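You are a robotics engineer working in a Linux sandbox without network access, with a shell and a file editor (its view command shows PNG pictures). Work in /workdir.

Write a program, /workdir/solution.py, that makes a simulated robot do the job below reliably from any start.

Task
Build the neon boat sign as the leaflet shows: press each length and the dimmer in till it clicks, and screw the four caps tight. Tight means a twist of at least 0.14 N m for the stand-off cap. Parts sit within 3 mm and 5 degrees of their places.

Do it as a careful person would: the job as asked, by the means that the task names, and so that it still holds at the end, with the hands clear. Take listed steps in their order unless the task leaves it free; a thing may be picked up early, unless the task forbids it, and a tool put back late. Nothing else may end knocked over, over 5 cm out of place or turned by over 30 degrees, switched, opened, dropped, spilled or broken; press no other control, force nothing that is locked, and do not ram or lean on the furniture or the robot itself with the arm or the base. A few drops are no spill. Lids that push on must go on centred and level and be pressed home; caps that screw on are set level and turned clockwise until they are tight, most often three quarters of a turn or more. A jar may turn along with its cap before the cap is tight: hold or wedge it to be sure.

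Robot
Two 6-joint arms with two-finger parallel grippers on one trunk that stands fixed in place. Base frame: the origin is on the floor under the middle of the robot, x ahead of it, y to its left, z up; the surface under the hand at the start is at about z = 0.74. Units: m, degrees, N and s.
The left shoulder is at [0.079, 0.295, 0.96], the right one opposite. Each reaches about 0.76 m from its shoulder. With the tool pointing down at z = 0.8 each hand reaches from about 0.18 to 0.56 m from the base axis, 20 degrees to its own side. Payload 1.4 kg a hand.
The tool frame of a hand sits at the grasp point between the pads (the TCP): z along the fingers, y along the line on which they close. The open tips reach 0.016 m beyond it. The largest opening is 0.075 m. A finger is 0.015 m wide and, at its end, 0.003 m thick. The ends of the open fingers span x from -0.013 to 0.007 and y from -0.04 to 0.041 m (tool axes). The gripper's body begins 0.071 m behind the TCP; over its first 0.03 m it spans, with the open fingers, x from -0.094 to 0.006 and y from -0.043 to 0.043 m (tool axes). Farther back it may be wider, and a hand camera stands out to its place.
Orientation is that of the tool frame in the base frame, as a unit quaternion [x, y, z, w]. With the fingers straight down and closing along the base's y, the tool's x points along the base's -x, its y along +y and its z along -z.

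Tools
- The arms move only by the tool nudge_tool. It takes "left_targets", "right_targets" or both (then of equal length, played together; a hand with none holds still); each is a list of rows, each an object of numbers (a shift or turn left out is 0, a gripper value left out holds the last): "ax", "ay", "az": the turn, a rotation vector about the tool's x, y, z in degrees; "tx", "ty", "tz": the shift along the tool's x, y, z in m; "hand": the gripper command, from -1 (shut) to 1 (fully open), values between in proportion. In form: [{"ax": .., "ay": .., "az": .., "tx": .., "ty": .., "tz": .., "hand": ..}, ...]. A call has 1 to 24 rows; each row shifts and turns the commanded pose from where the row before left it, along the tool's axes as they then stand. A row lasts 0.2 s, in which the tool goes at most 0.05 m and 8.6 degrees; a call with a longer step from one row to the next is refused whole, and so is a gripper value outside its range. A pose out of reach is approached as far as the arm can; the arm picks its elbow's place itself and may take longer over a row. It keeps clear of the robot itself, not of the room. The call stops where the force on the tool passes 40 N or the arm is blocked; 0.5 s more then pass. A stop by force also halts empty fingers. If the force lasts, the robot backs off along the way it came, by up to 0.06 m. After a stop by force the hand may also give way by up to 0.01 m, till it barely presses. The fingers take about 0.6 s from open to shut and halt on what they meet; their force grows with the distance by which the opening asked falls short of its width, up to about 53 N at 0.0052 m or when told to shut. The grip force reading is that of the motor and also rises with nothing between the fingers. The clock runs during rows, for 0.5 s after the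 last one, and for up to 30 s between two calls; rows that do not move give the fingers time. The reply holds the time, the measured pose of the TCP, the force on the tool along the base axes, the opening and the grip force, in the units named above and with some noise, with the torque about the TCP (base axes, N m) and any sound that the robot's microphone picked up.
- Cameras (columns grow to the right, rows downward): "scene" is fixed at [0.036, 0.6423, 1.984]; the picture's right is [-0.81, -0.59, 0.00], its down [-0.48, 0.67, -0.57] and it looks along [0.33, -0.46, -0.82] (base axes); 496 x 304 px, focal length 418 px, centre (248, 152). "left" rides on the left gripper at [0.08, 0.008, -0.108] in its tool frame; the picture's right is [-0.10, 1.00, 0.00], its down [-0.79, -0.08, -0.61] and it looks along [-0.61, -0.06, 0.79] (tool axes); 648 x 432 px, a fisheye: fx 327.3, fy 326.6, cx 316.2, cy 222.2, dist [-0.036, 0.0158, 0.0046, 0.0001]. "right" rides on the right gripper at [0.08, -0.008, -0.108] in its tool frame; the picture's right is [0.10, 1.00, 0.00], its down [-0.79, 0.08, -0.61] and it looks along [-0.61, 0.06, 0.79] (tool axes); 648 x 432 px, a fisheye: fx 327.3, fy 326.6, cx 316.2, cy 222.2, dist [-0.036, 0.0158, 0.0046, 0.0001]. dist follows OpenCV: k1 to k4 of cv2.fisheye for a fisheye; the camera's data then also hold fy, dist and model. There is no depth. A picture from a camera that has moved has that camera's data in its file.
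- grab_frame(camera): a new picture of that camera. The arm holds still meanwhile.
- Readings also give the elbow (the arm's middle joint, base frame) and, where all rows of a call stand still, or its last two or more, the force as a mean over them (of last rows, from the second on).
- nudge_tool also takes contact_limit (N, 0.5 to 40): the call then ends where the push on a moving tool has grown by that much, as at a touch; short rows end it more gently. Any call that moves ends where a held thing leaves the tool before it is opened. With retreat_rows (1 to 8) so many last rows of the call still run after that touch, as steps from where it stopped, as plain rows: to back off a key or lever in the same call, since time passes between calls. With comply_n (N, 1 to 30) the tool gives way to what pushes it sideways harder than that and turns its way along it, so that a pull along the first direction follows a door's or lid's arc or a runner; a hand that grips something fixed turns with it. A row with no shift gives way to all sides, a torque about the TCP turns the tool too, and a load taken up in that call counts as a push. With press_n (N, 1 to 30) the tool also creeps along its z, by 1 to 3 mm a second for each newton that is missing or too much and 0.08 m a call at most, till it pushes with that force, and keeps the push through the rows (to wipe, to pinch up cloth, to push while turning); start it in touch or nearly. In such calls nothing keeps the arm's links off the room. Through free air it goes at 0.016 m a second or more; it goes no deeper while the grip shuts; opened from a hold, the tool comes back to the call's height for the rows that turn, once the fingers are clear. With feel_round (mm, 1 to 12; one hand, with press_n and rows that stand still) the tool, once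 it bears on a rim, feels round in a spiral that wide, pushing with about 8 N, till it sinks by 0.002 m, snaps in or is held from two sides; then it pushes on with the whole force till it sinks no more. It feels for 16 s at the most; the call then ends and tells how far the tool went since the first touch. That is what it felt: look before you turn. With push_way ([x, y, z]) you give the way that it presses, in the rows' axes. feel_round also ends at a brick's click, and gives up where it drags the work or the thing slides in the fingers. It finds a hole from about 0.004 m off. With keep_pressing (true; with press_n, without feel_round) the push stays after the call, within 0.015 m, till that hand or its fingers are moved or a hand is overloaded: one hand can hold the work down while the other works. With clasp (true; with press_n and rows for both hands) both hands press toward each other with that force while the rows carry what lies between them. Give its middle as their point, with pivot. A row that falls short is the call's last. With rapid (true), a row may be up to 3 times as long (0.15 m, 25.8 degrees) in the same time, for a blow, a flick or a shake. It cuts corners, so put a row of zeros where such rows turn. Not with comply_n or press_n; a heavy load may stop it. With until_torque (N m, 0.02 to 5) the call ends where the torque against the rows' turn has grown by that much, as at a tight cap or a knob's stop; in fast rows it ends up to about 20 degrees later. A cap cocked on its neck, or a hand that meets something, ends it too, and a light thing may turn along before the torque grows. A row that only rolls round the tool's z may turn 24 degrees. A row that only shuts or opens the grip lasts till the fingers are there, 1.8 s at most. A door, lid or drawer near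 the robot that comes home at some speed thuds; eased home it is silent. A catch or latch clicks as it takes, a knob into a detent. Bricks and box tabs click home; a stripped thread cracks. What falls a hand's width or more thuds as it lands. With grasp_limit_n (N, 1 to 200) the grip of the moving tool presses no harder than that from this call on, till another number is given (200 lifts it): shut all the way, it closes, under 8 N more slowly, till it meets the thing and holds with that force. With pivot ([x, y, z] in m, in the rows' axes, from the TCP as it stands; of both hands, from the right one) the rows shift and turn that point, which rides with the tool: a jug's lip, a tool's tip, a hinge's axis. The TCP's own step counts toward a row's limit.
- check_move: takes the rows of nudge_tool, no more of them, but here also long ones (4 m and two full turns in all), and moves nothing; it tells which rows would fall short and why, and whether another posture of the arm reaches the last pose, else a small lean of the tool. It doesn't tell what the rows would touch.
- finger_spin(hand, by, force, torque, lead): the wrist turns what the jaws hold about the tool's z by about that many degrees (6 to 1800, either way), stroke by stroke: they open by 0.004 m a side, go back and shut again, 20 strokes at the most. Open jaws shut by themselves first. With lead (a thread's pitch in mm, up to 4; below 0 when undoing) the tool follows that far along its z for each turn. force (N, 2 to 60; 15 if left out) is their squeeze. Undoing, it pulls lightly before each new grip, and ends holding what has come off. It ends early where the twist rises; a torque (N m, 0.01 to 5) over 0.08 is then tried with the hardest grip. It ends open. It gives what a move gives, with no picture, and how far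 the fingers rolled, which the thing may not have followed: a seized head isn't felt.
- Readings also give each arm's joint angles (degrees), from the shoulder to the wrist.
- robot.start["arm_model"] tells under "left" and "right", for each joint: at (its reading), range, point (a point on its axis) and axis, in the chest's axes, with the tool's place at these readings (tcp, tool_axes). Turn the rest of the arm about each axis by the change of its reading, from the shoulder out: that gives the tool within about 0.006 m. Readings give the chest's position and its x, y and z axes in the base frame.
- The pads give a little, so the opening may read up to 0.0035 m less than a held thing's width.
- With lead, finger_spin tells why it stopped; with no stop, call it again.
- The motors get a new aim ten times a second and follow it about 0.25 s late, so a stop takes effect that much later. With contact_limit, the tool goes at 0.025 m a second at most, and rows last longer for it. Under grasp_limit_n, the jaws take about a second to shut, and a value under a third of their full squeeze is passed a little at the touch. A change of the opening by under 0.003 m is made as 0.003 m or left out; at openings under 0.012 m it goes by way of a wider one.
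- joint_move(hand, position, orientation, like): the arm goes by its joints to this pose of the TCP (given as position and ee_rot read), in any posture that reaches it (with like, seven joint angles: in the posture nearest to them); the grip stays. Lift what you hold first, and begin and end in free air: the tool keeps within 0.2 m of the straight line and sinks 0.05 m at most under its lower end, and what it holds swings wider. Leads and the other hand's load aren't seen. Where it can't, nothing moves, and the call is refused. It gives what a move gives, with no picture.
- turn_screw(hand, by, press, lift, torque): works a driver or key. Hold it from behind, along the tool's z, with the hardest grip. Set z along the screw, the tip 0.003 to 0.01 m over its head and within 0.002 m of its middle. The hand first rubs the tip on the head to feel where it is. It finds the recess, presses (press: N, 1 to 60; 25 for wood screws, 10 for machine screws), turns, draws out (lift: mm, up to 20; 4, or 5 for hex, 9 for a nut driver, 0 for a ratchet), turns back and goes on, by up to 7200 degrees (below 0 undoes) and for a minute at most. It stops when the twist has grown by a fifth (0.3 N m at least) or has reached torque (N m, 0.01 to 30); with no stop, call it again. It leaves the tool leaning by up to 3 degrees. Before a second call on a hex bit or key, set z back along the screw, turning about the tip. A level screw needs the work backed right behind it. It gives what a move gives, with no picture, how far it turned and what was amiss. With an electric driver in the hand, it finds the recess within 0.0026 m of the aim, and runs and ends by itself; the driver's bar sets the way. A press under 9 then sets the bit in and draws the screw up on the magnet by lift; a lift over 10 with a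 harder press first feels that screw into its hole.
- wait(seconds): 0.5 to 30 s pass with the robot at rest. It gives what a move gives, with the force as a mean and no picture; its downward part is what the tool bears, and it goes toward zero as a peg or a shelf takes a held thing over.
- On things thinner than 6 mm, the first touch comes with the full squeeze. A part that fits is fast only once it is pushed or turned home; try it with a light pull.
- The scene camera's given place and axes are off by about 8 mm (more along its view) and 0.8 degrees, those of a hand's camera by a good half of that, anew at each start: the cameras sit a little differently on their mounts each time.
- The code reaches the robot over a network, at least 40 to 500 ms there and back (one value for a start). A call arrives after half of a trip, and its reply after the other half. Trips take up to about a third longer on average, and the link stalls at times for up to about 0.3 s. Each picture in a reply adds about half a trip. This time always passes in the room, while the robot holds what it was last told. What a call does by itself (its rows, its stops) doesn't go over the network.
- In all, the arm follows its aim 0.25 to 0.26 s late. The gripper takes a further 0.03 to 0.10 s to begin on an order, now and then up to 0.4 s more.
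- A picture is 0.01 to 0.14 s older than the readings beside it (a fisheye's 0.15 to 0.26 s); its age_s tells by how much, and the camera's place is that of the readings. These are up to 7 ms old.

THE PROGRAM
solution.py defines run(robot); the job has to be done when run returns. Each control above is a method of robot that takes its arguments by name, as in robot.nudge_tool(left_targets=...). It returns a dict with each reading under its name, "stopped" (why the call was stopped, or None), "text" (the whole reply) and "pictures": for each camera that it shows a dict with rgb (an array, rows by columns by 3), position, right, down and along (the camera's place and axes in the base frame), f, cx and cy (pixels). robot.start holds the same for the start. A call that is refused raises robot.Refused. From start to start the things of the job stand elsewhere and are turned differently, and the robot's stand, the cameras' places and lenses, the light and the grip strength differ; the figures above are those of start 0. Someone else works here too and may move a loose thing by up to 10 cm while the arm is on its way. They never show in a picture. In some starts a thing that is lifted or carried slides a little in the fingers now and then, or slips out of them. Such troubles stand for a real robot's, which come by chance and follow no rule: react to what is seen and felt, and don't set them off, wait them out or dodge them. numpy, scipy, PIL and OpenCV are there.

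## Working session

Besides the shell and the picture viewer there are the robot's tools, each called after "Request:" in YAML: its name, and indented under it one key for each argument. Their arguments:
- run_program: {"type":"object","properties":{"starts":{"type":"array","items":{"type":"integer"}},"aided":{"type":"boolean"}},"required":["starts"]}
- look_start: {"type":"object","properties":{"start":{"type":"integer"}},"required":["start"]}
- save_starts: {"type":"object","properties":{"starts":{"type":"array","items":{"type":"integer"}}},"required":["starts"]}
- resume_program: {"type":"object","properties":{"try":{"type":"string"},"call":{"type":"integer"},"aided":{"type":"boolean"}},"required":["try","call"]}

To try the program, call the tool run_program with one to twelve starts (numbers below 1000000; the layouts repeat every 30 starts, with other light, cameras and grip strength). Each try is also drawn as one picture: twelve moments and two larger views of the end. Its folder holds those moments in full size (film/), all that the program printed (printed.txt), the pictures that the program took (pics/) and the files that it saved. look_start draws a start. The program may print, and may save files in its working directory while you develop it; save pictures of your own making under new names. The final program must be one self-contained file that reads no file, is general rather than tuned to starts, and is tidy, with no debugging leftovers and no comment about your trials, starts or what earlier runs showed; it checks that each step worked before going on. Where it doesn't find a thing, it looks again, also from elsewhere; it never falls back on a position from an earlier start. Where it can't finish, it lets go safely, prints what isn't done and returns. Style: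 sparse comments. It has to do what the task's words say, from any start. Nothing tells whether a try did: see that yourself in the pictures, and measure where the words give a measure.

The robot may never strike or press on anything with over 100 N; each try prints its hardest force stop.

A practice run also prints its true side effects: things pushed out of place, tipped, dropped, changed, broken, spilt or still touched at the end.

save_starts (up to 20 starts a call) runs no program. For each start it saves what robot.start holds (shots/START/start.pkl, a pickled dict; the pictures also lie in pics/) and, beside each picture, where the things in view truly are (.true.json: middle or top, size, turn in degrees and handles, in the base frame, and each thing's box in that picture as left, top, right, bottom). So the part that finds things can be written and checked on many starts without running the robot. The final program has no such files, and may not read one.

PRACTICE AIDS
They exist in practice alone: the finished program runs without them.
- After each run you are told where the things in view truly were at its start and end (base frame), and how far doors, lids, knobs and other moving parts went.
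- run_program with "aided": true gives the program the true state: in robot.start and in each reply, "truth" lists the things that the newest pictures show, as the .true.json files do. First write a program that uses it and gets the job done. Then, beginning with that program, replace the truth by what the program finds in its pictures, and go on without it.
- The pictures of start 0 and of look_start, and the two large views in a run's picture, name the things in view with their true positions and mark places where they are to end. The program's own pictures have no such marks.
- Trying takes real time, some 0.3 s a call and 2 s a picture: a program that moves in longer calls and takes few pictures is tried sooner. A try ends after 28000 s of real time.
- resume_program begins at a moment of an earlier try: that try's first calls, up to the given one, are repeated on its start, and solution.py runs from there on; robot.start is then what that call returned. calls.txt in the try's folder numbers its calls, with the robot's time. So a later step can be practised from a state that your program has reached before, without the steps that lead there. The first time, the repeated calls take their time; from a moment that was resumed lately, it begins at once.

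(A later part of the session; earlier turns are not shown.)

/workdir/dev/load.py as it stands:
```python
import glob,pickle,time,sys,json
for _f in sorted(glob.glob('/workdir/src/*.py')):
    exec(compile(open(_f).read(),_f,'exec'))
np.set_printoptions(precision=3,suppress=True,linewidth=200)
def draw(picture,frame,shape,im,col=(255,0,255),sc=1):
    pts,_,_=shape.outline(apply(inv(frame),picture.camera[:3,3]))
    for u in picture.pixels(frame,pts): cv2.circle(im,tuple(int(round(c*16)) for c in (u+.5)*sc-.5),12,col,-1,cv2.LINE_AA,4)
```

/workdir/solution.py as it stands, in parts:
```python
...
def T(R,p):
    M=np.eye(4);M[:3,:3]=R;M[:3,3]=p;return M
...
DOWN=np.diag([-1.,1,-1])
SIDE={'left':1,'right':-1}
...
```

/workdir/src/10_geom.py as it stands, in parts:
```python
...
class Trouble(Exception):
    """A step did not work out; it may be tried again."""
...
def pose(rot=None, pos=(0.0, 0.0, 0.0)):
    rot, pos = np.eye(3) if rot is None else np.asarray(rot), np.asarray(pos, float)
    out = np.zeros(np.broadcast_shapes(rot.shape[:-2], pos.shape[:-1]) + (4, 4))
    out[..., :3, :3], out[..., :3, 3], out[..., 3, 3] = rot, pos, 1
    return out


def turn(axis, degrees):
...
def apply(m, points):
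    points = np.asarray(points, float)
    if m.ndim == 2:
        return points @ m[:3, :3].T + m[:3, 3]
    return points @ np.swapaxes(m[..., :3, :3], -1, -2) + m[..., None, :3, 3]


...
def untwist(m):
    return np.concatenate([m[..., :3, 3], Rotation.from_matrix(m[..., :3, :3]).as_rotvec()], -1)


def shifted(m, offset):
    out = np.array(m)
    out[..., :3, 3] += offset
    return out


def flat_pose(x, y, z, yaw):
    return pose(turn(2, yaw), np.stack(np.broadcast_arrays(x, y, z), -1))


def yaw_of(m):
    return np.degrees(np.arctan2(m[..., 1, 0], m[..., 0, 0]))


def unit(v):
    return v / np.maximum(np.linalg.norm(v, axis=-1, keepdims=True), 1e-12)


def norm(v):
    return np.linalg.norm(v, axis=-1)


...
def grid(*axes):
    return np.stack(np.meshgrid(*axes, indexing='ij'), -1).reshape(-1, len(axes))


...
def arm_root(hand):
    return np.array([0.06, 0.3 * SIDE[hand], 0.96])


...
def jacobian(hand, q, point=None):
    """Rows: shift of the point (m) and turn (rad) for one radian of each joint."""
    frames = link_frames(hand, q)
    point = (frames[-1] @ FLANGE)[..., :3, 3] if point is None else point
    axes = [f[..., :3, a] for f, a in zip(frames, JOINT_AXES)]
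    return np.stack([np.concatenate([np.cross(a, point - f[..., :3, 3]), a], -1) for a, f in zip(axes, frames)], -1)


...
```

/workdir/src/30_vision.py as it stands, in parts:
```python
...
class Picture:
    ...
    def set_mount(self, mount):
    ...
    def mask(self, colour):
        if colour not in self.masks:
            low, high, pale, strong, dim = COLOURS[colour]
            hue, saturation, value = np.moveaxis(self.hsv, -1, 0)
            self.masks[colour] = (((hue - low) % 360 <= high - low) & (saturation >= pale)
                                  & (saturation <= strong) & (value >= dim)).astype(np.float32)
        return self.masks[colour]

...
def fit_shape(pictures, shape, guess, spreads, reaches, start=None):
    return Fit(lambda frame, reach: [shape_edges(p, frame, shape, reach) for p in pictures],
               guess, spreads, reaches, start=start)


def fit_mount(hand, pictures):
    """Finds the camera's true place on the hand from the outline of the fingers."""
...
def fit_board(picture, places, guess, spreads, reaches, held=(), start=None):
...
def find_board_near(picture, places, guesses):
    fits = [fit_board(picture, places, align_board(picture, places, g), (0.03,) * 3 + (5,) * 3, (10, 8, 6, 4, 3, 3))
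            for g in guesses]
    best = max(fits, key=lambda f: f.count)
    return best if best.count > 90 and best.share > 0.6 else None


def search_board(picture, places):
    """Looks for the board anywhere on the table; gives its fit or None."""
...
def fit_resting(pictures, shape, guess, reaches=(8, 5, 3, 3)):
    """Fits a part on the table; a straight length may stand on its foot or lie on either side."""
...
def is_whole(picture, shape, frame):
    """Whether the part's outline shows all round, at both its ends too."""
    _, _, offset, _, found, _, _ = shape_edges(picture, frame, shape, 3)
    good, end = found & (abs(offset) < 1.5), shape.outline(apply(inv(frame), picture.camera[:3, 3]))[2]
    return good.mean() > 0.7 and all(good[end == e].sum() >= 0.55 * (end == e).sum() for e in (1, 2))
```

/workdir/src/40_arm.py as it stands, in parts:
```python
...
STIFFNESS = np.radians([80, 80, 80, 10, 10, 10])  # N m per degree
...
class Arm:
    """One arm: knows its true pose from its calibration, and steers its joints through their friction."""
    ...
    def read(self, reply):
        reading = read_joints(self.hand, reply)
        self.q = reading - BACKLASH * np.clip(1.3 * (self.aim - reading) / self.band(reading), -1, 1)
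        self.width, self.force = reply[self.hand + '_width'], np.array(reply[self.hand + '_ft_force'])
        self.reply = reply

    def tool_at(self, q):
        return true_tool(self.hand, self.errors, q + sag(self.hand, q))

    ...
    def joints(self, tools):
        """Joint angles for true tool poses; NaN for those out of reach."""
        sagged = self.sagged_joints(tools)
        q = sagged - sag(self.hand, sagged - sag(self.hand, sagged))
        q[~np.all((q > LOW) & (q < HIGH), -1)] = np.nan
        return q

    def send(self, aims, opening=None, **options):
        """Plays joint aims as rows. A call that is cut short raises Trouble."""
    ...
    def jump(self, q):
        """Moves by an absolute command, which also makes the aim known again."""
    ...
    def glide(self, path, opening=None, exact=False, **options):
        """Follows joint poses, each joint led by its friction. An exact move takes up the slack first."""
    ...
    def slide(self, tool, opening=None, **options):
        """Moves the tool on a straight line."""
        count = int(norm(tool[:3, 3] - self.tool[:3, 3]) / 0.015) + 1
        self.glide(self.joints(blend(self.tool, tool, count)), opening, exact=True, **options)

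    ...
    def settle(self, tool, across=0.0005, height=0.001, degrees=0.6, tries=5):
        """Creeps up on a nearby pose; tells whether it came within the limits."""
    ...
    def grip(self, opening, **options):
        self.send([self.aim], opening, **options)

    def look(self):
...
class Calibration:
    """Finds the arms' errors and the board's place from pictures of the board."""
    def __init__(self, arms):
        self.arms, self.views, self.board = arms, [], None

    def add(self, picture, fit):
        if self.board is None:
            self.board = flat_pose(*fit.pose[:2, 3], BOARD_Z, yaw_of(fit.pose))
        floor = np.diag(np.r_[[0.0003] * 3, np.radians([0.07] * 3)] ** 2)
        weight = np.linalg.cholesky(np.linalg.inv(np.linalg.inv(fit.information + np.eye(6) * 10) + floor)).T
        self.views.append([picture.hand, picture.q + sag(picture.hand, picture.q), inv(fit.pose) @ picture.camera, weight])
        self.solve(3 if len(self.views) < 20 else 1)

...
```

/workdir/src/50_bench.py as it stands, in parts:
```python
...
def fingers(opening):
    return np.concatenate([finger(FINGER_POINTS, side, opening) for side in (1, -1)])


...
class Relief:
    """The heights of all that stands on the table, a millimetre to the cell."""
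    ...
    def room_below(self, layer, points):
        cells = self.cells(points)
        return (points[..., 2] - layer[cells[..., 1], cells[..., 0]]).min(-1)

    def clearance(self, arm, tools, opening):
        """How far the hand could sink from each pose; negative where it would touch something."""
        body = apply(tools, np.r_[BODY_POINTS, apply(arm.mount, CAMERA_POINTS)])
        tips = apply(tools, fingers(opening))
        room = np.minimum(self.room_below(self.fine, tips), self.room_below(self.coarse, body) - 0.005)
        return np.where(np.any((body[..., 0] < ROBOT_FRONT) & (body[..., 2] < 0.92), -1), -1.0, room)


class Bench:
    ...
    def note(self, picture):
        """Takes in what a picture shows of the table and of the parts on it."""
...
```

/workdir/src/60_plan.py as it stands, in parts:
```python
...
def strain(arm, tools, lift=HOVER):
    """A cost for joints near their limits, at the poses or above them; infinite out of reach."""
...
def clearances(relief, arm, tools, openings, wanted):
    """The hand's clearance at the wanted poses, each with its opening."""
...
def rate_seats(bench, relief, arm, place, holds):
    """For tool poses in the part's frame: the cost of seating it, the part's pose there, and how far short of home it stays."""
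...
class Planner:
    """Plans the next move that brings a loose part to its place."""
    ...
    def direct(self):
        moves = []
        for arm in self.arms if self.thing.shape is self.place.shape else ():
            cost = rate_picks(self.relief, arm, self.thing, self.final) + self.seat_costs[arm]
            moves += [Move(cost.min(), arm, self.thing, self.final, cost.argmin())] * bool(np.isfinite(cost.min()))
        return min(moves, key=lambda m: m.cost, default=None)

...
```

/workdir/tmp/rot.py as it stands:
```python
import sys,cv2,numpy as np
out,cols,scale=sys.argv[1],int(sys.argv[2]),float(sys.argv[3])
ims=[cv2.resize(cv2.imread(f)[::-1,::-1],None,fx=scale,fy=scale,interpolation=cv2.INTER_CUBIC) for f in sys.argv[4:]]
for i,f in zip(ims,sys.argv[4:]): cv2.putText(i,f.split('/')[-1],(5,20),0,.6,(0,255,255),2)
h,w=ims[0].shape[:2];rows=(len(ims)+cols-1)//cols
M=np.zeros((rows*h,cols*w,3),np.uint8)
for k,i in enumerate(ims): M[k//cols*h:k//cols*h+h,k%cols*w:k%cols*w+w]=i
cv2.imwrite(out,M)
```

```bash
cd /workdir && python3 - <<'E'
p='src/40_arm.py';s=open(p).read()
s=s.replace("self.arms, self.views, self.board = arms, [], None","self.arms, self.views, self.board = arms, [], flat_pose(0.45, 0, BOARD_Z, 90)")
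s=s.replace("        if self.board is None:\n","        if not self.views:\n")
open(p,'w').write(s)
E
cat > src/70_hands.py <<'E'
# ---------------------------------------------------------------- getting about and looking

HOME = np.array([0.0, 5, 5, 75, 0, 0])
GAZE = unit(np.array([0, -0.2, 1]))  # toward the free part of a hand's picture
VIEW_ANGLES = grid(np.arange(-90, 91, 15), np.arange(-30, 46, 7.5), np.arange(-24, 25, 12))


class Cell:
    """Both arms at the bench."""

    def __init__(self, robot):
        self.robot, self.arms = robot, {hand: Arm(robot, hand) for hand in SIDE}
        self.calibration = Calibration(self.arms)
        self.bench = Bench(self.calibration)
        self.held, self.grasp = None, None

    def load(self, tools):
        return apply(tools @ inv(self.grasp), self.held.points[::7])

    def route(self, arm, goal):
        """A joint path that keeps the hand and its load off the things on the table."""
        def room(q):
            tools = arm.tool_at(q)
            below = relief.clearance(arm, tools, arm.width)
            return np.minimum(below, relief.room_below(relief.fine, self.load(tools))) if self.held else below

        relief = Relief(self.bench)
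        ends = np.array([arm.q, goal])
        first, last = np.minimum(room(ends) - 0.004, 0.03)
        for drawn in sorted(grid(*[(0, 0.2, 0.5, 1)] * 2), key=sum):
            path = np.r_[ends[:1], ends + drawn[:, None] * (HOME - ends) * (0, 1, 1, 1, 1, 0), ends[1:]]
            legs = [room(np.linspace(a, b, int(abs(b - a).max() / 2) + 2)).min() for a, b in zip(path, path[1:])]
            if legs[0] > first and legs[1] > min(max(first, last) + 0.03 * drawn.any(), 0.03) and legs[2] > last:
                break
        return [b for a, b in zip(path, path[1:]) if abs(b - a).max() > 0.01] or [goal]

    def park(self, arm):
        goal = HOME + (60 * SIDE[arm.hand], 0, 0, 0, 0, 0)
        if abs(arm.q - goal).max() > 5:
            arm.glide(self.route(arm, goal))

    def travel(self, arm, tool, opening=None):
        for other in self.arms.values():
            if other is not arm:
                self.park(other)
        goal = arm.joints(tool)
        if np.isnan(goal).any():
            raise Trouble('a pose is out of reach')
        arm.glide(self.route(arm, goal), opening)

    def view(self, arm, point, distance, wish=(0, -10, 0), room=0.04):
        """Takes a picture of a point, with the tool's heading, pitch and roll near those wished for."""
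        point = np.array(point, float)
        away = point - arm_root(arm.hand)
        heading, pitch, roll = VIEW_ANGLES.T
        rot = turn(2, np.degrees(np.arctan2(away[1], away[0])) + heading) @ turn(1, -pitch) @ turn(0, roll) @ DOWN @ arm.mount[:3, :3]
        tools = pose(rot, point - distance * rot @ GAZE) @ inv(arm.mount)
        cost = strain(arm, tools, 0) + norm((VIEW_ANGLES - wish) / (45, 20, 20)) ** 2
        cost[clearances(Relief(self.bench), arm, tools, WIDE_OPEN, np.isfinite(cost)) < room] = np.inf
        if not np.isfinite(cost.min()):
            return None
        self.travel(arm, tools[cost.argmin()], WIDE_OPEN)
        return arm.look()

    def nearest_arm(self, point):
        return self.arms['left' if point[1] > 0 else 'right']

    def survey(self):
        """Looks over the table, and calibrates each camera on its fingers and each arm on the board."""
        pictures = []
        for arm in self.arms.values():
            arm.jump(arm.q)
        for arm in self.arms.values():
            side = SIDE[arm.hand]
            spots = ((0.36, 0.55), (0.6, 0.55), (0.6, 0.27), (0.33, 0.25), (0.3, 0), (0.47, 0))
            own = [p for p in (self.view(arm, (x, side * y, TABLE_Z), 0.37) for x, y in spots) if p]
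            self.find_mount(arm, own)
            self.calibrate(arm, own)
            pictures += own
        for picture in pictures:
            picture.place(self.arms[picture.hand].tool_at(picture.q))
            self.bench.note(picture)

    def find_mount(self, arm, pictures):
        for count in (4, 2, 1):
            greenest = sorted(pictures, key=lambda p: -p.mask('table')[200:340].mean())[:count]
            mount = fit_mount(arm.hand, greenest)
            if mount is not None:
                arm.mount = mount
                for picture in pictures:
                    picture.set_mount(mount)
                    picture.place(picture.tool)
                return
        raise Trouble('the %s camera does not show the fingers' % arm.hand)

    def add_board_view(self, picture):
        """Finds the board near where it is expected, or else anywhere."""
        picture.place(self.arms[picture.hand].tool_at(picture.q))
        fit = self.calibration.views and find_board_near(picture, self.bench.places, [self.bench.board])
        fit = fit or search_board(picture, self.bench.places)
        if fit:
            self.calibration.add(picture, fit)
        return bool(fit)

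    def calibrate(self, arm, pictures):
        side = SIDE[arm.hand]
        if not sum(self.add_board_view(p) for p in pictures[:-4:-1]):
            for x, y, heading in grid((0.45, 0.38, 0.52), (-0.05, -0.18, 0.08), (0, 40)):
                picture = self.view(arm, (x, y, TABLE_Z), 0.34, (side * heading, -10, 0))
                if picture and self.add_board_view(picture):
                    break
            else:
                raise Trouble('the board is nowhere to be seen')
        wishes = (((0, 0), (-50, 0, 0)), ((0.05, 0.05), (0, 25, 20)), ((0.03, -0.07), (0, 20, -20)),
                  ((-0.06, -0.04), (50, -10, 0)), ((-0.05, 0.07), (0, -15, 0)), ((0.02, 0.08), (70, 5, 0)))
        for (x, y), wish in wishes:
            picture = self.view(arm, self.bench.board[:3, 3] + (x, side * y, 0), 0.22, wish)
            if picture:
                self.add_board_view(picture)
E
cat > src/80_work.py <<'E'
# ---------------------------------------------------------------- picking and placing

GRIP_FORCE = 45


def backed(tool, distance):
    """The pose raised along the plane of the pads."""
    closing = tool[:3, 1]
    return shifted(tool, distance * unit(UP - closing * closing[2]))


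class Worker(Cell):
    def spot_again(self, thing, picture):
        """Brings a part's pose up to date; tells whether it is as planned for."""
        shape, fit = fit_resting([picture], thing.shape, thing.pose, (16, 10, 6, 4, 3))
        if fit.share < 0.8 or not is_whole(picture, shape, fit.pose):
            return False
        same = shape is thing.shape and abs(untwist(inv(thing.pose) @ fit.pose)[5]) < 0.15
        thing.shape, thing.pose, thing.distance = shape, fit.pose, norm(fit.pose[:3, 3] - picture.camera[:3, 3])
        return same

    def take(self, move):
        arm, thing = move.arm, move.thing
        overlooks = thing.pose @ move.hold @ pose(None, np.outer((0.09, 0.07, 0.05), -UP))
        overlooks = np.r_[overlooks, backed(thing.pose @ move.hold, HOVER)[None]]
        self.travel(arm, overlooks[np.isfinite(strain(arm, overlooks, 0)).argmax()], WIDE_OPEN)
        above = arm.look()
        if not self.spot_again(thing, above):
            raise Trouble('the %s is not as it was seen' % thing.shape.name)
        tool = thing.pose @ move.hold
        arm.glide(arm.joints(np.array([backed(tool, 0.035)])), move.opening)
        arm.slide(backed(tool, 0.003))
        fit = fit_shape([above, arm.look()], thing.shape, thing.pose, (0.004, 0.004, 0.002, 0.3, 0.3, 3), (6, 4, 3))
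        thing.pose = fit.pose
        arm.settle(thing.pose @ move.hold, 0.001, 0.0007, 2, 3)
        grasp = inv(thing.pose) @ arm.tool
        arm.grip(0, grasp_limit_n=GRIP_FORCE)
        self.bench.things.remove(thing)
        self.held, self.grasp = thing.shape, grasp
        arm.glide(arm.joints(np.array([shifted(arm.tool, HOVER * UP)])))
        self.check_hold(arm, arm.look())

    def check_hold(self, arm, picture):
        """Finds how the part sits in the fingers."""
        fit = fit_shape([picture], self.held, arm.tool @ inv(self.grasp), (0.002, 0.002, 0.001, 3, 3, 3), (10, 6, 4, 3))
        self.grasp = inv(fit.pose) @ arm.tool
        return fit
E
mkdir -p dev && cat > dev/build.py <<'E'
import sys,glob
s='\n\n'.join(open(f).read().rstrip()+'\n' for f in sorted(glob.glob('/workdir/src/*.py')))
for f in sys.argv[1:]: s+='\n\n'+open(f).read()
open('/workdir/solution.py','w').write(s);compile(s,'s','exec');print(len(s.splitlines()),'lines')
E
cat > dev/x1.py <<'E'
import pickle,os,time
np.set_printoptions(precision=2,suppress=True,linewidth=200)
LOG=open('log.txt','w')
def log(*a): print(*a,file=LOG,flush=True)
def state(w):
    b=w.bench;names={p.shape:p.shape.name for p in b.places}
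    return dict(arms={h:{k:v for k,v in a.__dict__.items() if k not in('robot','reply')} for h,a in w.arms.items()},views=w.calibration.views,board=b.board,
      things=[(t.shape.name,t.shape is not t.shape.upright,t.pose,t.distance) for t in b.things],maps=[np.packbits(m) for m in(b.bare,b.open,b.pale)],states=[p.state for p in b.places],
      held=w.held and (w.held.name,w.held is not w.held.upright),grasp=w.grasp)
def run(robot):
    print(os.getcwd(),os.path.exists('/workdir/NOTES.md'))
    w=Worker(robot);t0=time.process_time()
    w.survey()
    pickle.dump(state(w),open('survey.pkl','wb'))
    print('survey',w.arms['right'].reply['time_s'],time.process_time()-t0,len(w.calibration.views),w.bench.board[:2,3]*1000,yaw_of(w.bench.board))
    for t in w.bench.things: log(t.shape.name,t.shape is not t.shape.upright,t.pose[:3,3]*1000,round(float(yaw_of(t.pose))),round(t.distance,2))
    print(len(w.bench.things))
    place=w.bench.places[0]
    moves=[Planner(w.bench,list(w.arms.values()),t,place).direct() for t in w.bench.things if t.shape is place.shape]
    move=min([m for m in moves if m],key=lambda m:m.cost);arm=move.arm
    w.take(move)
    log('width',arm.width,'grasp',untwist(inv(move.hold)@w.grasp)*[1000,1000,1000,57,57,57])
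    _,seat,short=rate_seats(w.bench,Relief(w.bench),arm,place,w.grasp[None]);seat=inv(w.bench.board)@seat[0]
    board=w.bench.board
    for h in (.03,.013):
        tool=shifted(board@seat@w.grasp,h*UP)
        if h>.02: w.travel(arm,tool)
        else: arm.slide(tool)
        p=arm.look();f=w.check_hold(arm,p)
        fit=fit_board(p,w.bench.places,board,(.004,.004,.003,1,1,1),(8,5,3,3),[(f.pose,w.held)])
        log('hover',h,f.count,f.share,'grasp',untwist(inv(move.hold)@w.grasp)*[1000,1000,1000,57,57,57],'board',fit.count,fit.share,untwist(inv(board@seat)@fit.pose@seat)*[1000,1000,1000,57,57,57])
        board=fit.pose
    tool=board@seat@w.grasp
    def show(tag):
        log(tag,arm.reply['time_s'],'part',untwist(inv(board@seat)@arm.tool@inv(w.grasp))*[1000,1000,1000,57,57,57],'F',arm.force,'lead',arm.aim-arm.q,'w',arm.width)
    show('pre')
    for k in range(3):
        arm.settle(shifted(tool,.012*UP),tries=1);show('settle')
    pickle.dump(state(w),open('pre.pkl','wb'))
    log(arm.reply['text'])
    for h in (10,8,6,4,2,0):
        arm.slide(shifted(tool,h*MM*UP));show('down%d'%h)
        if 'lick' in arm.reply['text']: log(arm.reply['text'])
    base=arm.aim.copy()
    for F in (4,8,12,16,20,25,30):
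        tau=jacobian(arm.hand,arm.q,(board@seat)[:3,3])[:3].T@(-F*UP)
        try: arm.send([base+tau/STIFFNESS]*3)
        except Trouble as e: log(e);break
        show('F%d'%F);log('   tau',tau,'M',arm.reply[arm.hand+'_moment'],'q',arm.q)
        if 'lick' in arm.reply['text']: log(arm.reply['text'])
    arm.look()
    arm.send([base]*2);show('relax')
    arm.grip(.02);arm.slide(shifted(arm.tool,.04*UP));arm.look()
E
python3 dev/build.py dev/x1.py
```

```text
1445 lines
```

```bash
cd /workdir && cat > tmp/dbg.py <<'E'
exec(open('/workdir/dev/load.py').read())
class R:
    def __init__(s): s.start=pickle.load(open('/workdir/shots/0/start.pkl','rb'))
r=R();w=Worker(r)
def glide(self,path,opening=None,**k):
    self.q=np.array(path[-1]);print(self.hand,len(path),self.q.round(),self.tool[:3,3], 'cam',(self.tool@self.mount)[:3,3])
Arm.glide=glide;Arm.look=lambda s:1
for arm in w.arms.values():
    side=SIDE[arm.hand];t=time.time()
    for x,y in ((0.36, 0.55), (0.6, 0.55), (0.6, 0.27), (0.33, 0.25), (0.3, 0), (0.47, 0)): print(w.view(arm,(x,side*y,TABLE_Z),.37),end=' ')
    wishes = (((0, 0), (-50, 0, 0)), ((0.05, 0.05), (0, 25, 20)), ((0.03, -0.07), (0, 20, -20)),
                  ((-0.06, -0.04), (50, -10, 0)), ((-0.05, 0.07), (0, -15, 0)), ((0.02, 0.08), (70, 5, 0)))
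    for (x, y), wish in wishes: print(w.view(arm, w.bench.board[:3, 3] + (x, side * y, 0), 0.22, wish),end=' ')
    print(time.time()-t)
E
python3 tmp/dbg.py
```

```text
right 1 [-60.   5.   5.  75.   0.   0.] [ 0.195 -0.534  0.994] cam [ 0.143 -0.462  1.094]
left 1 [41. 18. -3. 75.  1.  1.] [0.29  0.502 0.964] cam [0.224 0.457 1.071]
1 left 1 [ 26.  39. -28.  64.   0.   1.] [0.47  0.499 0.935] cam [0.372 0.462 1.018]
1 left 1 [  5.  36. -24.  70. -11.  -7.] [0.479 0.301 0.945] cam [0.383 0.311 1.037]
1 left 1 [-8. -7. 25. 73. -0.  2.] [0.249 0.273 0.964] cam [0.172 0.296 1.071]
1 left 1 [-50.  16.  -1.  75.  -1.   2.] [0.254 0.071 0.964] cam [0.21  0.138 1.071]
1 left 1 [-35.  31. -20.  71.  -1.   1.] [0.384 0.073 0.951] cam [0.313 0.134 1.047]
1 left 1 [-37.  53. -34.  66.  -6.  46.] [0.448 0.029 0.853] cam [0.444 0.123 0.949]
1 left 1 [-36.  36.  -1.  33.  14.  -7.] [0.448 0.06  0.841] cam [0.341 0.104 0.909]
1 left 1 [-35.  49. -23.  42. -15.   6.] [ 0.456 -0.022  0.84 ] cam [0.391 0.076 0.905]
1 left 1 [-36.  53. -33.  68. -15. -36.] [ 0.384 -0.02   0.855] cam [0.319 0.011 0.968]
1 left 1 [-34.  41. -13.  62.  -0.   0.] [0.386 0.081 0.856] cam [0.325 0.133 0.964]
1 left 1 [-29.  45. -21.  62.   6. -60.] [0.444 0.066 0.853] cam [0.361 0.024 0.949]
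1 1.8122479915618896
left 1 [60.  5.  5. 75.  0.  0.] [0.195 0.534 0.994] cam [0.143 0.462 1.094]
right 1 [-41.  18.  -3.  75.  -1.  -1.] [ 0.29  -0.503  0.964] cam [ 0.224 -0.457  1.071]
1 right 1 [-26.  39. -28.  64.  -0.  -1.] [ 0.47  -0.499  0.935] cam [ 0.372 -0.462  1.018]
1 right 1 [ -5.  36. -24.  70.  11.   7.] [ 0.48  -0.301  0.945] cam [ 0.383 -0.311  1.037]
1 right 1 [ 8. -7. 25. 73.  0. -2.] [ 0.249 -0.273  0.964] cam [ 0.172 -0.296  1.071]
1 right 1 [50. 16. -1. 75.  1. -2.] [ 0.254 -0.071  0.964] cam [ 0.21  -0.138  1.071]
1 right 1 [ 35.  31. -20.  71.   1.  -1.] [ 0.384 -0.073  0.951] cam [ 0.314 -0.135  1.047]
1 right 1 [ 38.  52. -33.  66.  -5.  45.] [0.421 0.002 0.853] cam [0.327 0.006 0.949]
1 right 1 [22. 37. -1. 33. 15. -7.] [ 0.467 -0.092  0.841] cam [ 0.383 -0.174  0.905]
1 right 1 [ 47.  49. -22.  42. -14.   6.] [0.431 0.05  0.841] cam [ 0.336 -0.015  0.909]
1 right 1 [ 55.  54. -34.  69. -14. -37.] [0.373 0.034 0.856] cam [ 0.36  -0.032  0.972]
1 right 1 [ 34.  41. -13.  62.   0.  -0.] [ 0.386 -0.081  0.856] cam [ 0.325 -0.133  0.964]
1 right 1 [ 27.  46. -23.  63.   7. -61.] [ 0.471 -0.109  0.853] cam [ 0.476 -0.203  0.949]
1 1.7327959537506104
```

Request:
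run_program:
  starts: [0,2]
  aided: true

```text
start 0: the program ran to its end; ended at 149 s after 89 calls; force stops 0; side effects: none; picture: runs/007_start0/film.png
truly, at the start (base frame, m): sign backboard middle [0.495, -0.05, 0.758], turned -90.0 degrees; neon wave middle [0.399, -0.376, 0.748], turned -92.0 degrees; neon wave middle [0.662, -0.372, 0.748], turned 89.0 degrees; neon hull middle [0.308, 0.091, 0.748], turned -84.0 degrees; neon deck line middle [0.458, 0.213, 0.746], turned -102.0 degrees; neon mast middle [0.41, 0.268, 0.748], turned 5.0 degrees; neon pennant middle [0.743, 0.376, 0.746], turned 158.0 degrees; neon mainsail middle [0.554, 0.204, 0.748], turned -88.0 degrees; neon jib middle [0.534, 0.327, 0.748], turned -88.0 degrees; neon sun middle [0.605, -0.577, 0.748], turned 45.0 degrees; neon horizon middle [0.397, -0.584, 0.746], turned 77.0 degrees; long neon gleam middle [0.649, 0.191, 0.746], turned 115.0 degrees; short neon gleam middle [0.553, 0.428, 0.746], turned 7.0 degrees; neon gull middle [0.455, -0.283, 0.748], turned -98.0 degrees; neon gull middle [0.517, -0.362, 0.748], turned 102.0 degrees; dimmer middle [0.337, 0.258, 0.75], turned 63.0 degrees
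truly, at the end (base frame, m): sign backboard middle [0.495, -0.05, 0.758], turned -90.0 degrees; neon wave middle [0.387, 0.02, 0.776], turned 89.0 degrees; neon wave middle [0.662, -0.372, 0.748], turned 89.0 degrees; neon hull middle [0.308, 0.091, 0.748], turned -84.0 degrees; neon deck line middle [0.458, 0.213, 0.746], turned -102.0 degrees; neon mast middle [0.41, 0.268, 0.748], turned 5.0 degrees; neon pennant middle [0.743, 0.376, 0.746], turned 158.0 degrees; neon mainsail middle [0.554, 0.204, 0.748], turned -88.0 degrees; neon jib middle [0.534, 0.327, 0.748], turned -88.0 degrees; neon sun middle [0.605, -0.577, 0.748], turned 45.0 degrees; long neon gleam middle [0.649, 0.191, 0.746], turned 115.0 degrees; short neon gleam middle [0.553, 0.428, 0.746], turned 7.0 degrees; neon gull middle [0.517, -0.362, 0.748], turned 102.0 degrees; dimmer middle [0.337, 0.258, 0.75], turned 63.0 degrees; stand-off cap middle [0.495, -0.427, 0.746], turned 114.0 degrees; stand-off cap middle [0.663, -0.123, 0.746], turned 151.0 degrees
/workdir/runs/007_start0 True
survey 86.0 18.904096252 16 [498.57 -49.57] -89.7885923247973
18

start 2: the program ran to its end; ended at 126 s after 88 calls; force stops 0; side effects: none; picture: runs/007_start2/film.png
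truly, at the start (base frame, m): sign backboard middle [0.394, -0.061, 0.758], turned -97.0 degrees; neon wave middle [0.265, -0.332, 0.748], turned -85.0 degrees; neon wave middle [0.303, -0.433, 0.748], turned -6.0 degrees; neon hull middle [0.223, 0.265, 0.748], turned -121.0 degrees; neon deck line middle [0.619, 0.309, 0.746], turned 92.0 degrees; neon mast middle [0.319, 0.245, 0.748], turned 5.0 degrees; neon pennant middle [0.345, 0.435, 0.746], turned 99.0 degrees; neon mainsail middle [0.416, 0.206, 0.748], turned -82.0 degrees; neon jib middle [0.427, 0.309, 0.748], turned -97.0 degrees; neon sun middle [0.506, -0.613, 0.748], turned -46.0 degrees; neon horizon middle [0.384, -0.354, 0.746], turned 26.0 degrees; long neon gleam middle [0.513, 0.312, 0.746], turned -78.0 degrees; short neon gleam middle [0.501, 0.416, 0.746], turned 54.0 degrees; neon gull middle [0.385, -0.543, 0.748], turned 1.0 degrees; neon gull middle [0.306, -0.55, 0.748], turned -57.0 degrees; dimmer middle [0.27, 0.451, 0.75], turned -162.0 degrees
truly, at the end (base frame, m): sign backboard middle [0.394, -0.061, 0.758], turned -97.0 degrees; neon wave middle [0.265, -0.332, 0.748], turned -85.0 degrees; neon wave middle [0.297, 0.025, 0.78], turned 85.0 degrees; neon hull middle [0.223, 0.265, 0.748], turned -121.0 degrees; neon deck line middle [0.619, 0.309, 0.746], turned 92.0 degrees; neon mast middle [0.319, 0.245, 0.748], turned 5.0 degrees; neon pennant middle [0.345, 0.435, 0.746], turned 99.0 degrees; neon mainsail middle [0.416, 0.206, 0.748], turned -82.0 degrees; neon jib middle [0.427, 0.309, 0.748], turned -97.0 degrees; neon sun middle [0.506, -0.613, 0.748], turned -46.0 degrees; neon horizon middle [0.384, -0.354, 0.746], turned 26.0 degrees; long neon gleam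 middle [0.513, 0.312, 0.746], turned -78.0 degrees; short neon gleam middle [0.501, 0.416, 0.746], turned 54.0 degrees; dimmer middle [0.27, 0.451, 0.75], turned -162.0 degrees; stand-off cap middle [0.636, -0.417, 0.746], turned 36.0 degrees; stand-off cap middle [0.49, -0.405, 0.746], turned -125.0 degrees
/workdir/runs/007_start2 True
survey 74.8 18.404198288 18 [388.7  -55.49] -96.37280733670423
18
```

```bash
cd /workdir && cat runs/007_start0/log.txt; tail -n +19 runs/007_start2/log.txt; ls runs/007_start0/pics | tail -8
```

```text
mast False [410.88 271.27 738.78] 95 0.43
jib False [538.58 330.04 738.06] -88 0.34
mainsail False [558.54 206.46 739.33] -88 0.36
pennant True [743.24 377.06 739.73] -21 0.47
short gleam True [554.09 429.42 740.44] 7 0.36
dimmer False [339.04 258.91 738.77] 153 0.38
deck line True [461.15 213.62 738.7 ] -102 0.35
long gleam True [651.86 191.75 739.77] 115 0.46
horizon True [ 401.96 -584.92  740.14] 77 0.38
wave False [ 664.59 -370.23  741.41] 89 0.4
cap False [ 667.24 -119.57  740.15] 1 0.52
sun False [ 612.78 -577.65  739.57] 45 0.37
cap False [ 695.84 -546.12  740.64] 0 0.48
cap False [ 501.69 -427.05  739.81] 0 0.33
gull False [ 520.94 -360.    741.64] 102 0.32
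gull False [ 458.91 -281.91  740.85] -97 0.3
wave False [ 403.59 -375.25  739.49] 89 0.4
hull False [310.79  91.92 739.51] -84 0.37
width 0.007 grasp [-5.15 -1.62 -0.75  2.77  2.57  0.95]
hover 0.03 35 0.9459459459459459 grasp [-0.34  0.67 -1.12  3.53 -1.87  1.64] board 107 0.8699186991869918 [-0.2   0.84 -0.22  0.25  0.18 -0.12]
hover 0.013 37 1.0 grasp [-0.17  0.31 -1.3   2.71 -1.91  2.38] board 104 0.8 [-0.71 -0.98 -0.44 -0.07  0.01  0.03]
pre 120.2 part [ 6.24 -5.12 11.11 -0.21 -0.74  0.81] F [6.  6.5 0.6] lead [-0.44 -1.58  0.68 -2.43  1.22 -0.75] w 0.0109
settle 122.0 part [ 5.58 -4.1  11.16 -0.24 -0.42 -0.75] F [5.8 5.9 1.1] lead [-0.32 -1.56  0.64 -3.82  1.36  0.43] w 0.0109
settle 123.2 part [-5.93  5.88 12.17  1.85  2.1   0.2 ] F [ 3.4  2.6 -1.1] lead [-0.32 -1.6   0.71 -2.17  1.31 -0.85] w 0.0109
settle 124.5 part [-2.3   2.18 11.18  0.95  1.56 -0.23] F [ 4.6  5.8 -1.7] lead [-0.23 -1.55  0.47  2.05  1.13  0.84] w 0.0109
time_s: 124.5
left_position: [0.1923, 0.5299, 0.993]
left_ee_rot: [-0.5, 0.865, 0.015, 0.033]
left_ft_force: [2.0, 1.5, 0.1]
left_moment: [0.08, 0.01, 0.11]
left_width: 0.0749
left_grip_force: 0.0
left_joint angles: [-60.3, 4.4, 0.0, 96.5, 75.1, 89.5, -0.3]
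left_elbow: [0.08, 0.3348, 1.2231]
right_position: [0.3913, 0.0117, 0.7982]
right_ee_rot: [0.831, -0.539, -0.112, -0.08]
right_ft_force: [4.6, 5.8, -1.7]
right_moment: [-0.02, -0.13, 0.11]
right_width: 0.0109
right_grip_force: 52.7
right_joint angles: [43.0, 46.5, 0.0, 80.0, 47.5, 75.3, -70.3]
right_elbow: [0.2151, -0.1559, 1.1421]
right joints allow a turn about the tool's z of: [190.0, -40.0]
chest position: [0.0002, -0.0001, 0.96]
chest axes: [[1.0, 0.0, 0.0], [0.0, 1.0, 0.0], [0.0, 0.0, 1.0]]
down10 125.9 part [ 2.66  0.21  8.66  0.09 -0.39  0.29] F [-7.2 -7.2  0.3] lead [ 0.55  1.61 -1.42  1.2  -0.94 -0.6 ] w 0.0109
down8 127.3 part [ 2.88 -0.21  8.54 -0.05 -0.4  -0.09] F [-5.3 -7.1  0.5] lead [ 0.57  1.78 -1.32 -1.46  1.5   1.13] w 0.0109
down6 128.6 part [ 2.8  -0.13  8.47 -0.06 -0.39 -0.28] F [-5.5 -8.7  3.1] lead [ 0.57  1.94 -1.14 -1.76  1.5   0.94] w 0.0109
down4 130.0 part [ 1.73  0.61  5.8   0.34 -0.16  0.14] F [1.3 0.  5.3] lead [ 0.5   2.04  0.65 -1.1   1.57 -0.81] w 0.0109
down2 131.5 part [ 1.52  0.7   5.78  0.19 -0.17  0.05] F [-6.7 -7.2  2.6] lead [ 0.53  2.07 -1.07 -1.68  1.48  1.23] w 0.0109
down0 132.9 part [ 1.68  0.7   5.91  0.28 -0.21  0.07] F [ 0.1 -3.1  6.1] lead [ 0.51  2.32  1.16 -1.96  1.57  1.24] w 0.0109
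F4 134.4 part [ 1.95  0.63  5.36  0.24 -0.25  0.04] F [ 0.2 -1.5  9.7] lead [ 0.52  3.53  1.82 -1.65  1.4   1.26] w 0.0109
   tau [ 0.    1.76  0.98  0.05 -0.03  0.  ] M [-0.16, -0.02, 0.23] q [ 43.19  48.05 -11.33  49.19  13.78 -70.66]
F8 135.8 part [ 2.42  0.43  4.87  0.25 -0.37  0.05] F [ 1.2  0.3 13.4] lead [ 0.51  4.77  2.44 -1.35  1.3   1.28] w 0.0109
   tau [ 0.    3.52  1.95  0.09 -0.06  0.01] M [-0.16, 0.0, 0.31] q [ 43.21  48.07 -11.25  49.16  13.69 -70.67]
F12 137.3 part [ 2.84  0.51  4.15  0.22 -0.44  0.11] F [-0.7 -2.9 17.5] lead [ 0.54  5.94  3.14 -1.08  1.14  1.41] w 0.0109
   tau [ 0.    5.28  2.93  0.14 -0.09  0.01] M [-0.11, -0.08, 0.32] q [ 43.17  48.17 -11.25  49.16  13.67 -70.77]
F16 138.7 part [ 3.23  0.21  1.03  0.17 -0.61  0.13] F [ 1.  -0.3 20.1] lead [ 0.51  6.86  3.7  -0.5   1.02  1.43] w 0.0109
   tau [ 0.    7.05  3.9   0.19 -0.13  0.02] M [-0.1, -0.02, 0.21] q [ 43.2   48.51 -11.12  48.84  13.58 -70.76]
F20 140.2 part [ 5.   -1.4  -0.96 -0.05 -0.94  0.14] F [-0.7 -1.5 24.4] lead [ 0.49  8.06  4.02 -0.22  0.96  1.46] w 0.0109
   tau [ 0.    8.81  4.85  0.23 -0.16  0.02] M [0.06, -0.01, 0.23] q [ 43.22  48.57 -10.75  48.81  13.49 -70.77]
F25 141.6 part [ 6.96 -2.92 -5.82 -0.46 -1.46  0.22] F [ 0.7 -1.1 28.6] lead [0.5  9.04 4.83 0.16 0.84 1.63] w 0.0109
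   tau [ 0.   11.01  6.06  0.3  -0.19  0.03] M [0.14, -0.09, 0.25] q [ 43.22  49.17 -10.7   48.84  13.41 -70.86]
the move was stopped: stopped in row 3 (right hand): the arm was blocked; the commanded pose is now the measured one
relax 144.9 part [ 1.81  0.67  2.36  0.29 -0.33  0.18] F [ 2.2  0.5 10.4] lead [ 0.47  1.93  1.01 -1.51  1.66  1.33] w 0.0109
width 0.007 grasp [-4.82 -2.21  0.96  1.97  4.99  1.99]
hover 0.03 6 0.17647058823529413 grasp [-5.34 -2.62  0.98  2.31  6.05  2.05] board 122 0.9384615384615385 [-1.22 -0.25  0.06  0.03  0.21 -0.02]
hover 0.013 7 0.20588235294117646 grasp [-5.1  -1.87  0.92  3.53  6.41  1.88] board 107 0.8916666666666667 [ 1.01  0.51  0.11  0.12 -0.22 -0.06]
pre 101.4 part [-2.59 -3.17 12.73 -1.67 -0.13  0.23] F [-3.6 -4.5  1.2] lead [-0.87  1.44 -1.4  -1.61 -1.35  0.79] w 0.007
settle 102.8 part [ 0.23 -2.33 12.95 -1.34 -0.81  0.06] F [-5.2 -5.5 -0.2] lead [-0.86  1.42 -1.39  1.1  -1.93  0.69] w 0.007
settle 103.9 part [ 0.52 -1.9  13.05 -1.28 -0.85  0.01] F [-4.9 -4.9  0.6] lead [-0.82  1.43 -1.39 -1.5  -2.44  0.68] w 0.007
settle 105.0 part [ 0.5  -1.81 13.05 -1.27 -0.84  0.  ] F [-4.6 -4.1  1.7] lead [-0.81  1.42 -1.38 -1.71 -2.87  0.68] w 0.007
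time_s: 105.0
left_position: [0.1905, 0.5319, 0.9936]
left_ee_rot: [-0.5, 0.865, 0.015, 0.03]
left_ft_force: [1.7, 2.3, 0.1]
left_moment: [0.08, 0.01, 0.06]
left_width: 0.0749
left_grip_force: 0.1
left_joint angles: [-60.7, 4.8, 0.0, 95.9, 75.5, 89.7, -0.6]
left_elbow: [0.0811, 0.337, 1.223]
right_position: [0.2966, 0.0361, 0.8035]
right_ee_rot: [0.841, -0.538, -0.026, -0.051]
right_ft_force: [-4.6, -4.1, 1.7]
right_moment: [0.11, 0.07, 0.17]
right_width: 0.007
right_grip_force: 41.9
right_joint angles: [58.7, 39.2, 0.0, 92.4, 42.5, 87.1, -55.8]
right_elbow: [0.1569, -0.14, 1.1643]
right joints allow a turn about the tool's z of: [180.0, -60.0]
chest position: [-0.0003, 0.0001, 0.9601]
chest axes: [[1.0, 0.0, 0.0001], [0.0, 1.0, 0.0], [-0.0001, 0.0, 1.0]]
down10 106.3 part [ 0.1  -2.28 12.3  -0.27 -0.05  0.03] F [4.3 5.  0.7] lead [ 0.37 -1.28  1.11 -1.82 -1.37  0.81] w 0.007
down8 107.5 part [ 0.17 -2.34 12.27 -0.25 -0.02  0.11] F [-2.1  0.3  7.6] lead [-0.73  2.2   1.16 -2.18 -1.36 -1.08] w 0.007
down6 108.8 part [ 0.05 -2.19 12.05 -0.21 -0.01  0.41] F [-3.  -1.8  8.3] lead [-0.74  2.41  1.25 -2.47 -1.37 -0.78] w 0.007
down4 110.1 part [ 0.1  -2.33 12.06 -0.24 -0.    0.14] F [-1.8 -1.2  8.3] lead [-0.73  2.64  1.39 -2.82 -1.36  0.92] w 0.007
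down2 111.4 part [-0.02 -2.44 11.88 -0.25  0.01  0.13] F [-2.1  0.3 10.5] lead [-0.74  2.83  1.53 -3.15 -1.37 -1.07] w 0.007
down0 112.7 part [ 0.13 -2.19 11.58 -0.22 -0.01  0.3 ] F [-2.8 -0.6 11.6] lead [-0.72  3.04  1.6  -3.44 -1.37 -0.87] w 0.007
F4 114.0 part [ 0.81 -2.23  8.62 -0.26 -0.2   0.4 ] F [-2.3  0.  13.9] lead [-0.71  3.76  2.06 -3.27 -0.63 -0.69] w 0.007
   tau [ 0.    1.51  0.86 -0.03  0.12  0.01] M [0.03, 0.13, -0.04] q [ 59.28  38.57   4.56  39.96   2.37 -55.94]
F8 115.3 part [ 1.07 -2.4   7.85 -0.29 -0.24  0.4 ] F [-3.  -0.1 16.8] lead [-0.72  4.78  2.58 -3.33  0.04 -0.62] w 0.007
   tau [ 0.    3.02  1.7  -0.05  0.24  0.02] M [0.06, 0.15, -0.04] q [ 59.28  38.64   4.64  39.86   2.39 -55.95]
F12 116.6 part [ 1.24 -3.16  7.04 -0.46 -0.24  0.32] F [-2.7  0.  20.2] lead [-0.73  5.79  3.12 -3.41  0.59 -0.66] w 0.007
   tau [ 0.    4.53  2.55 -0.08  0.36  0.04] M [0.12, 0.14, -0.06] q [ 59.29  38.71   4.71  39.8    2.54 -55.84]
F16 117.9 part [ 1.43 -3.5   6.12 -0.46 -0.34  0.28] F [-1.4  0.2 24.1] lead [-0.78  6.75  3.69 -3.49  1.35 -0.69] w 0.007
   tau [ 0.    6.04  3.4  -0.11  0.49  0.05] M [0.13, 0.15, -0.08] q [ 59.35  38.83   4.74  39.72   2.48 -55.75]
F20 119.1 part [ 3.63 -5.14  4.02 -0.74 -0.65  0.1 ] F [-1.6 -0.8 28.4] lead [-0.81  7.74  3.89 -3.56  1.98 -0.83] w 0.007
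   tau [ 0.    7.55  4.24 -0.14  0.62  0.06] M [0.17, 0.23, -0.1] q [ 59.37  38.92   5.14  39.63   2.59 -55.54]
F25 120.4 part [ 5.74 -5.97 -1.23 -1.04 -1.04 -0.18] F [-2.2  2.7 31.9] lead [-0.73  8.48  4.34 -3.2   2.79 -0.98] w 0.0073
   tau [ 0.    9.44  5.29 -0.15  0.77  0.07] M [-0.11, 0.21, -0.16] q [ 59.29  39.54   5.45  39.18   2.69 -55.33]
F30 121.7 part [ 5.68 -6.43 -1.98 -1.12 -1.04 -0.14] F [-2.9  0.9 36.7] lead [-0.76  9.75  5.   -3.29  3.52 -0.95] w 0.0073
   tau [ 0.   11.33  6.29 -0.18  0.91  0.07] M [-0.02, 0.1, -0.24] q [ 59.32  39.62   5.5   39.08   2.77 -55.33]
relax 123.2 part [ 1.32 -1.78  6.13 -0.2  -0.08 -0.32] F [-0.9  1.7 10.6] lead [-0.61  2.52  1.09 -2.44 -1.26 -1.37] w 0.0073
081_right.json
081_right.png
083_right.json
083_right.png
103_right.json
103_right.png
108_right.json
108_right.png
```

```bash
cd /workdir && ls runs/007_start0/pics/*.png | tail -7; ls runs/007_start2/pics/*.png | tail -7; python3 tmp/rot.py tmp/m.png 3 0.62 $(ls runs/007_start0/pics/*.png | tail -7 | sed -n '1,3p;5,7p') $(ls runs/007_start2/pics/*.png | tail -7 | sed -n '1,3p;5,7p')
```

```text
runs/007_start0/pics/067_right.png
runs/007_start0/pics/070_right.png
runs/007_start0/pics/077_right.png
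runs/007_start0/pics/081_right.png
runs/007_start0/pics/083_right.png
runs/007_start0/pics/103_right.png
runs/007_start0/pics/108_right.png
runs/007_start2/pics/066_right.png
runs/007_start2/pics/069_right.png
runs/007_start2/pics/076_right.png
runs/007_start2/pics/079_right.png
runs/007_start2/pics/081_right.png
runs/007_start2/pics/101_right.png
runs/007_start2/pics/106_right.png
```

View /workdir/tmp/m.png

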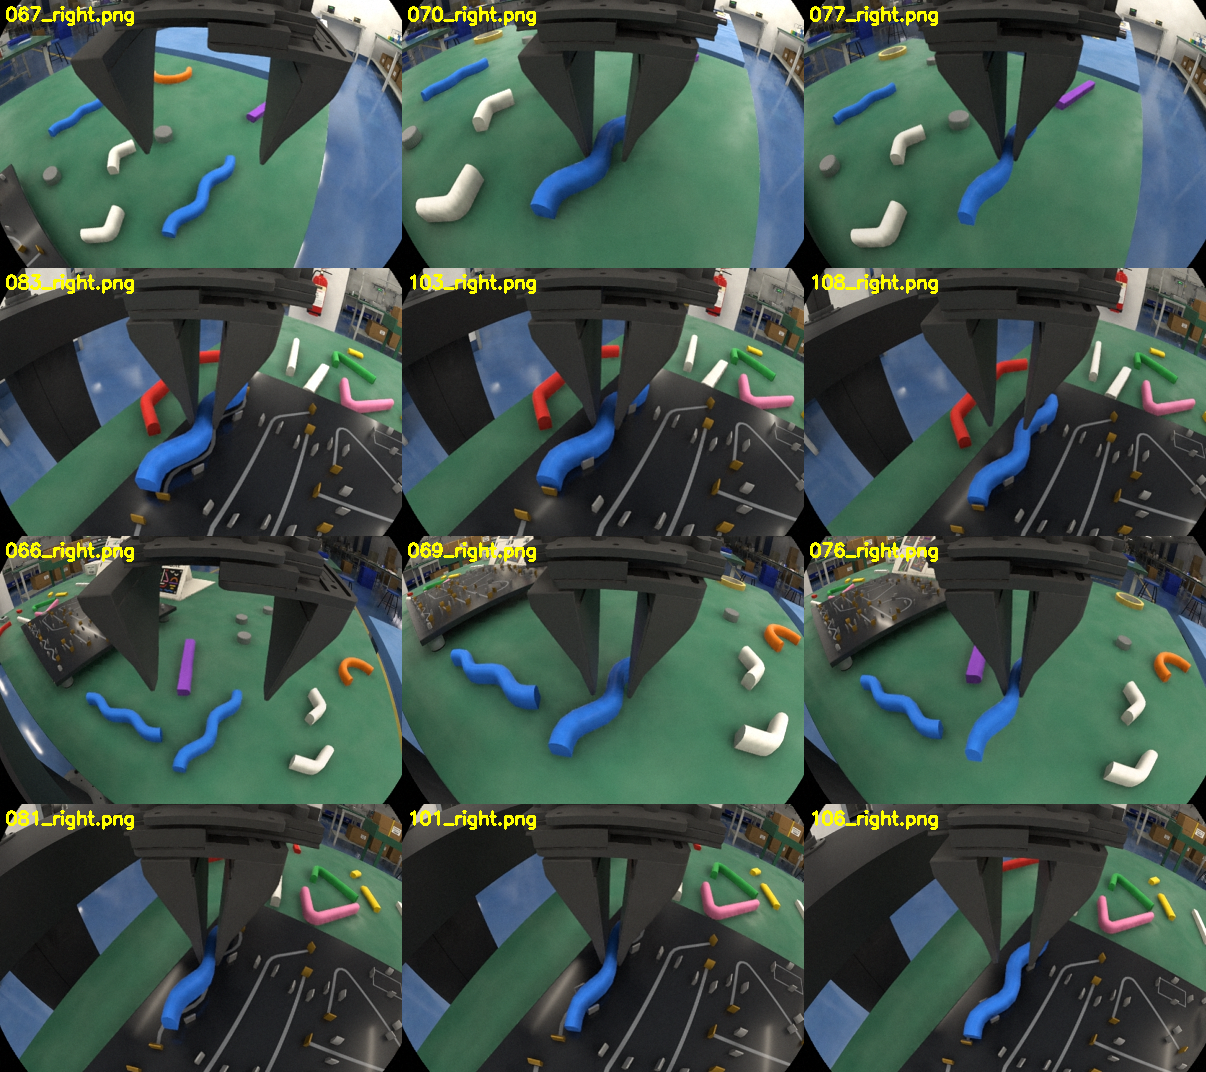

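```bash
cd /workdir && python3 - <<'E'
import cv2,numpy as np
ims=[]
for f in ['007_start0/pics/070','007_start0/pics/077','007_start0/pics/081','007_start0/pics/083','007_start0/pics/103','007_start0/pics/108']:
    im=cv2.imread('runs/'+f+'_right.png')[::-1,::-1][120:400,190:450]
    ims.append(cv2.resize(im,None,fx=1.6,fy=1.6,interpolation=cv2.INTER_CUBIC))
cv2.imwrite('tmp/m.png',np.vstack([np.hstack(ims[:3]),np.hstack(ims[3:])]))
E
sed -n 52,72p runs/007_start0/calls.txt; cat runs/007_start0/pics/077_right.json
```

```text
52 86.3 s grab_frame
53 100.0 s nudge_tool
54 100.3 s grab_frame
55 102.0 s nudge_tool
56 103.7 s nudge_tool
57 104.0 s grab_frame
58 105.5 s nudge_tool
59 106.8 s nudge_tool
60 108.1 s nudge_tool
61 109.3 s nudge_tool
62 110.8 s nudge_tool
63 111.1 s grab_frame
64 117.1 s nudge_tool
65 118.2 s nudge_tool
66 118.5 s grab_frame
67 120.2 s nudge_tool
68 120.5 s grab_frame
69 122.0 s nudge_tool
70 123.2 s nudge_tool
71 124.5 s nudge_tool
72 125.9 s nudge_tool
{"position": [0.3531, -0.2838, 0.8954], "right": [0.8565, 0.5117, -0.0682], "down": [0.3906, -0.5558, 0.7338], "along": [0.3375, -0.6551, -0.6759], "f": 327.3, "cx": 316.2, "cy": 222.2, "fy": 326.6, "dist": [-0.036, 0.0158, 0.0046, 0.0001], "model": "fisheye", "age_s": 0.242}
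```

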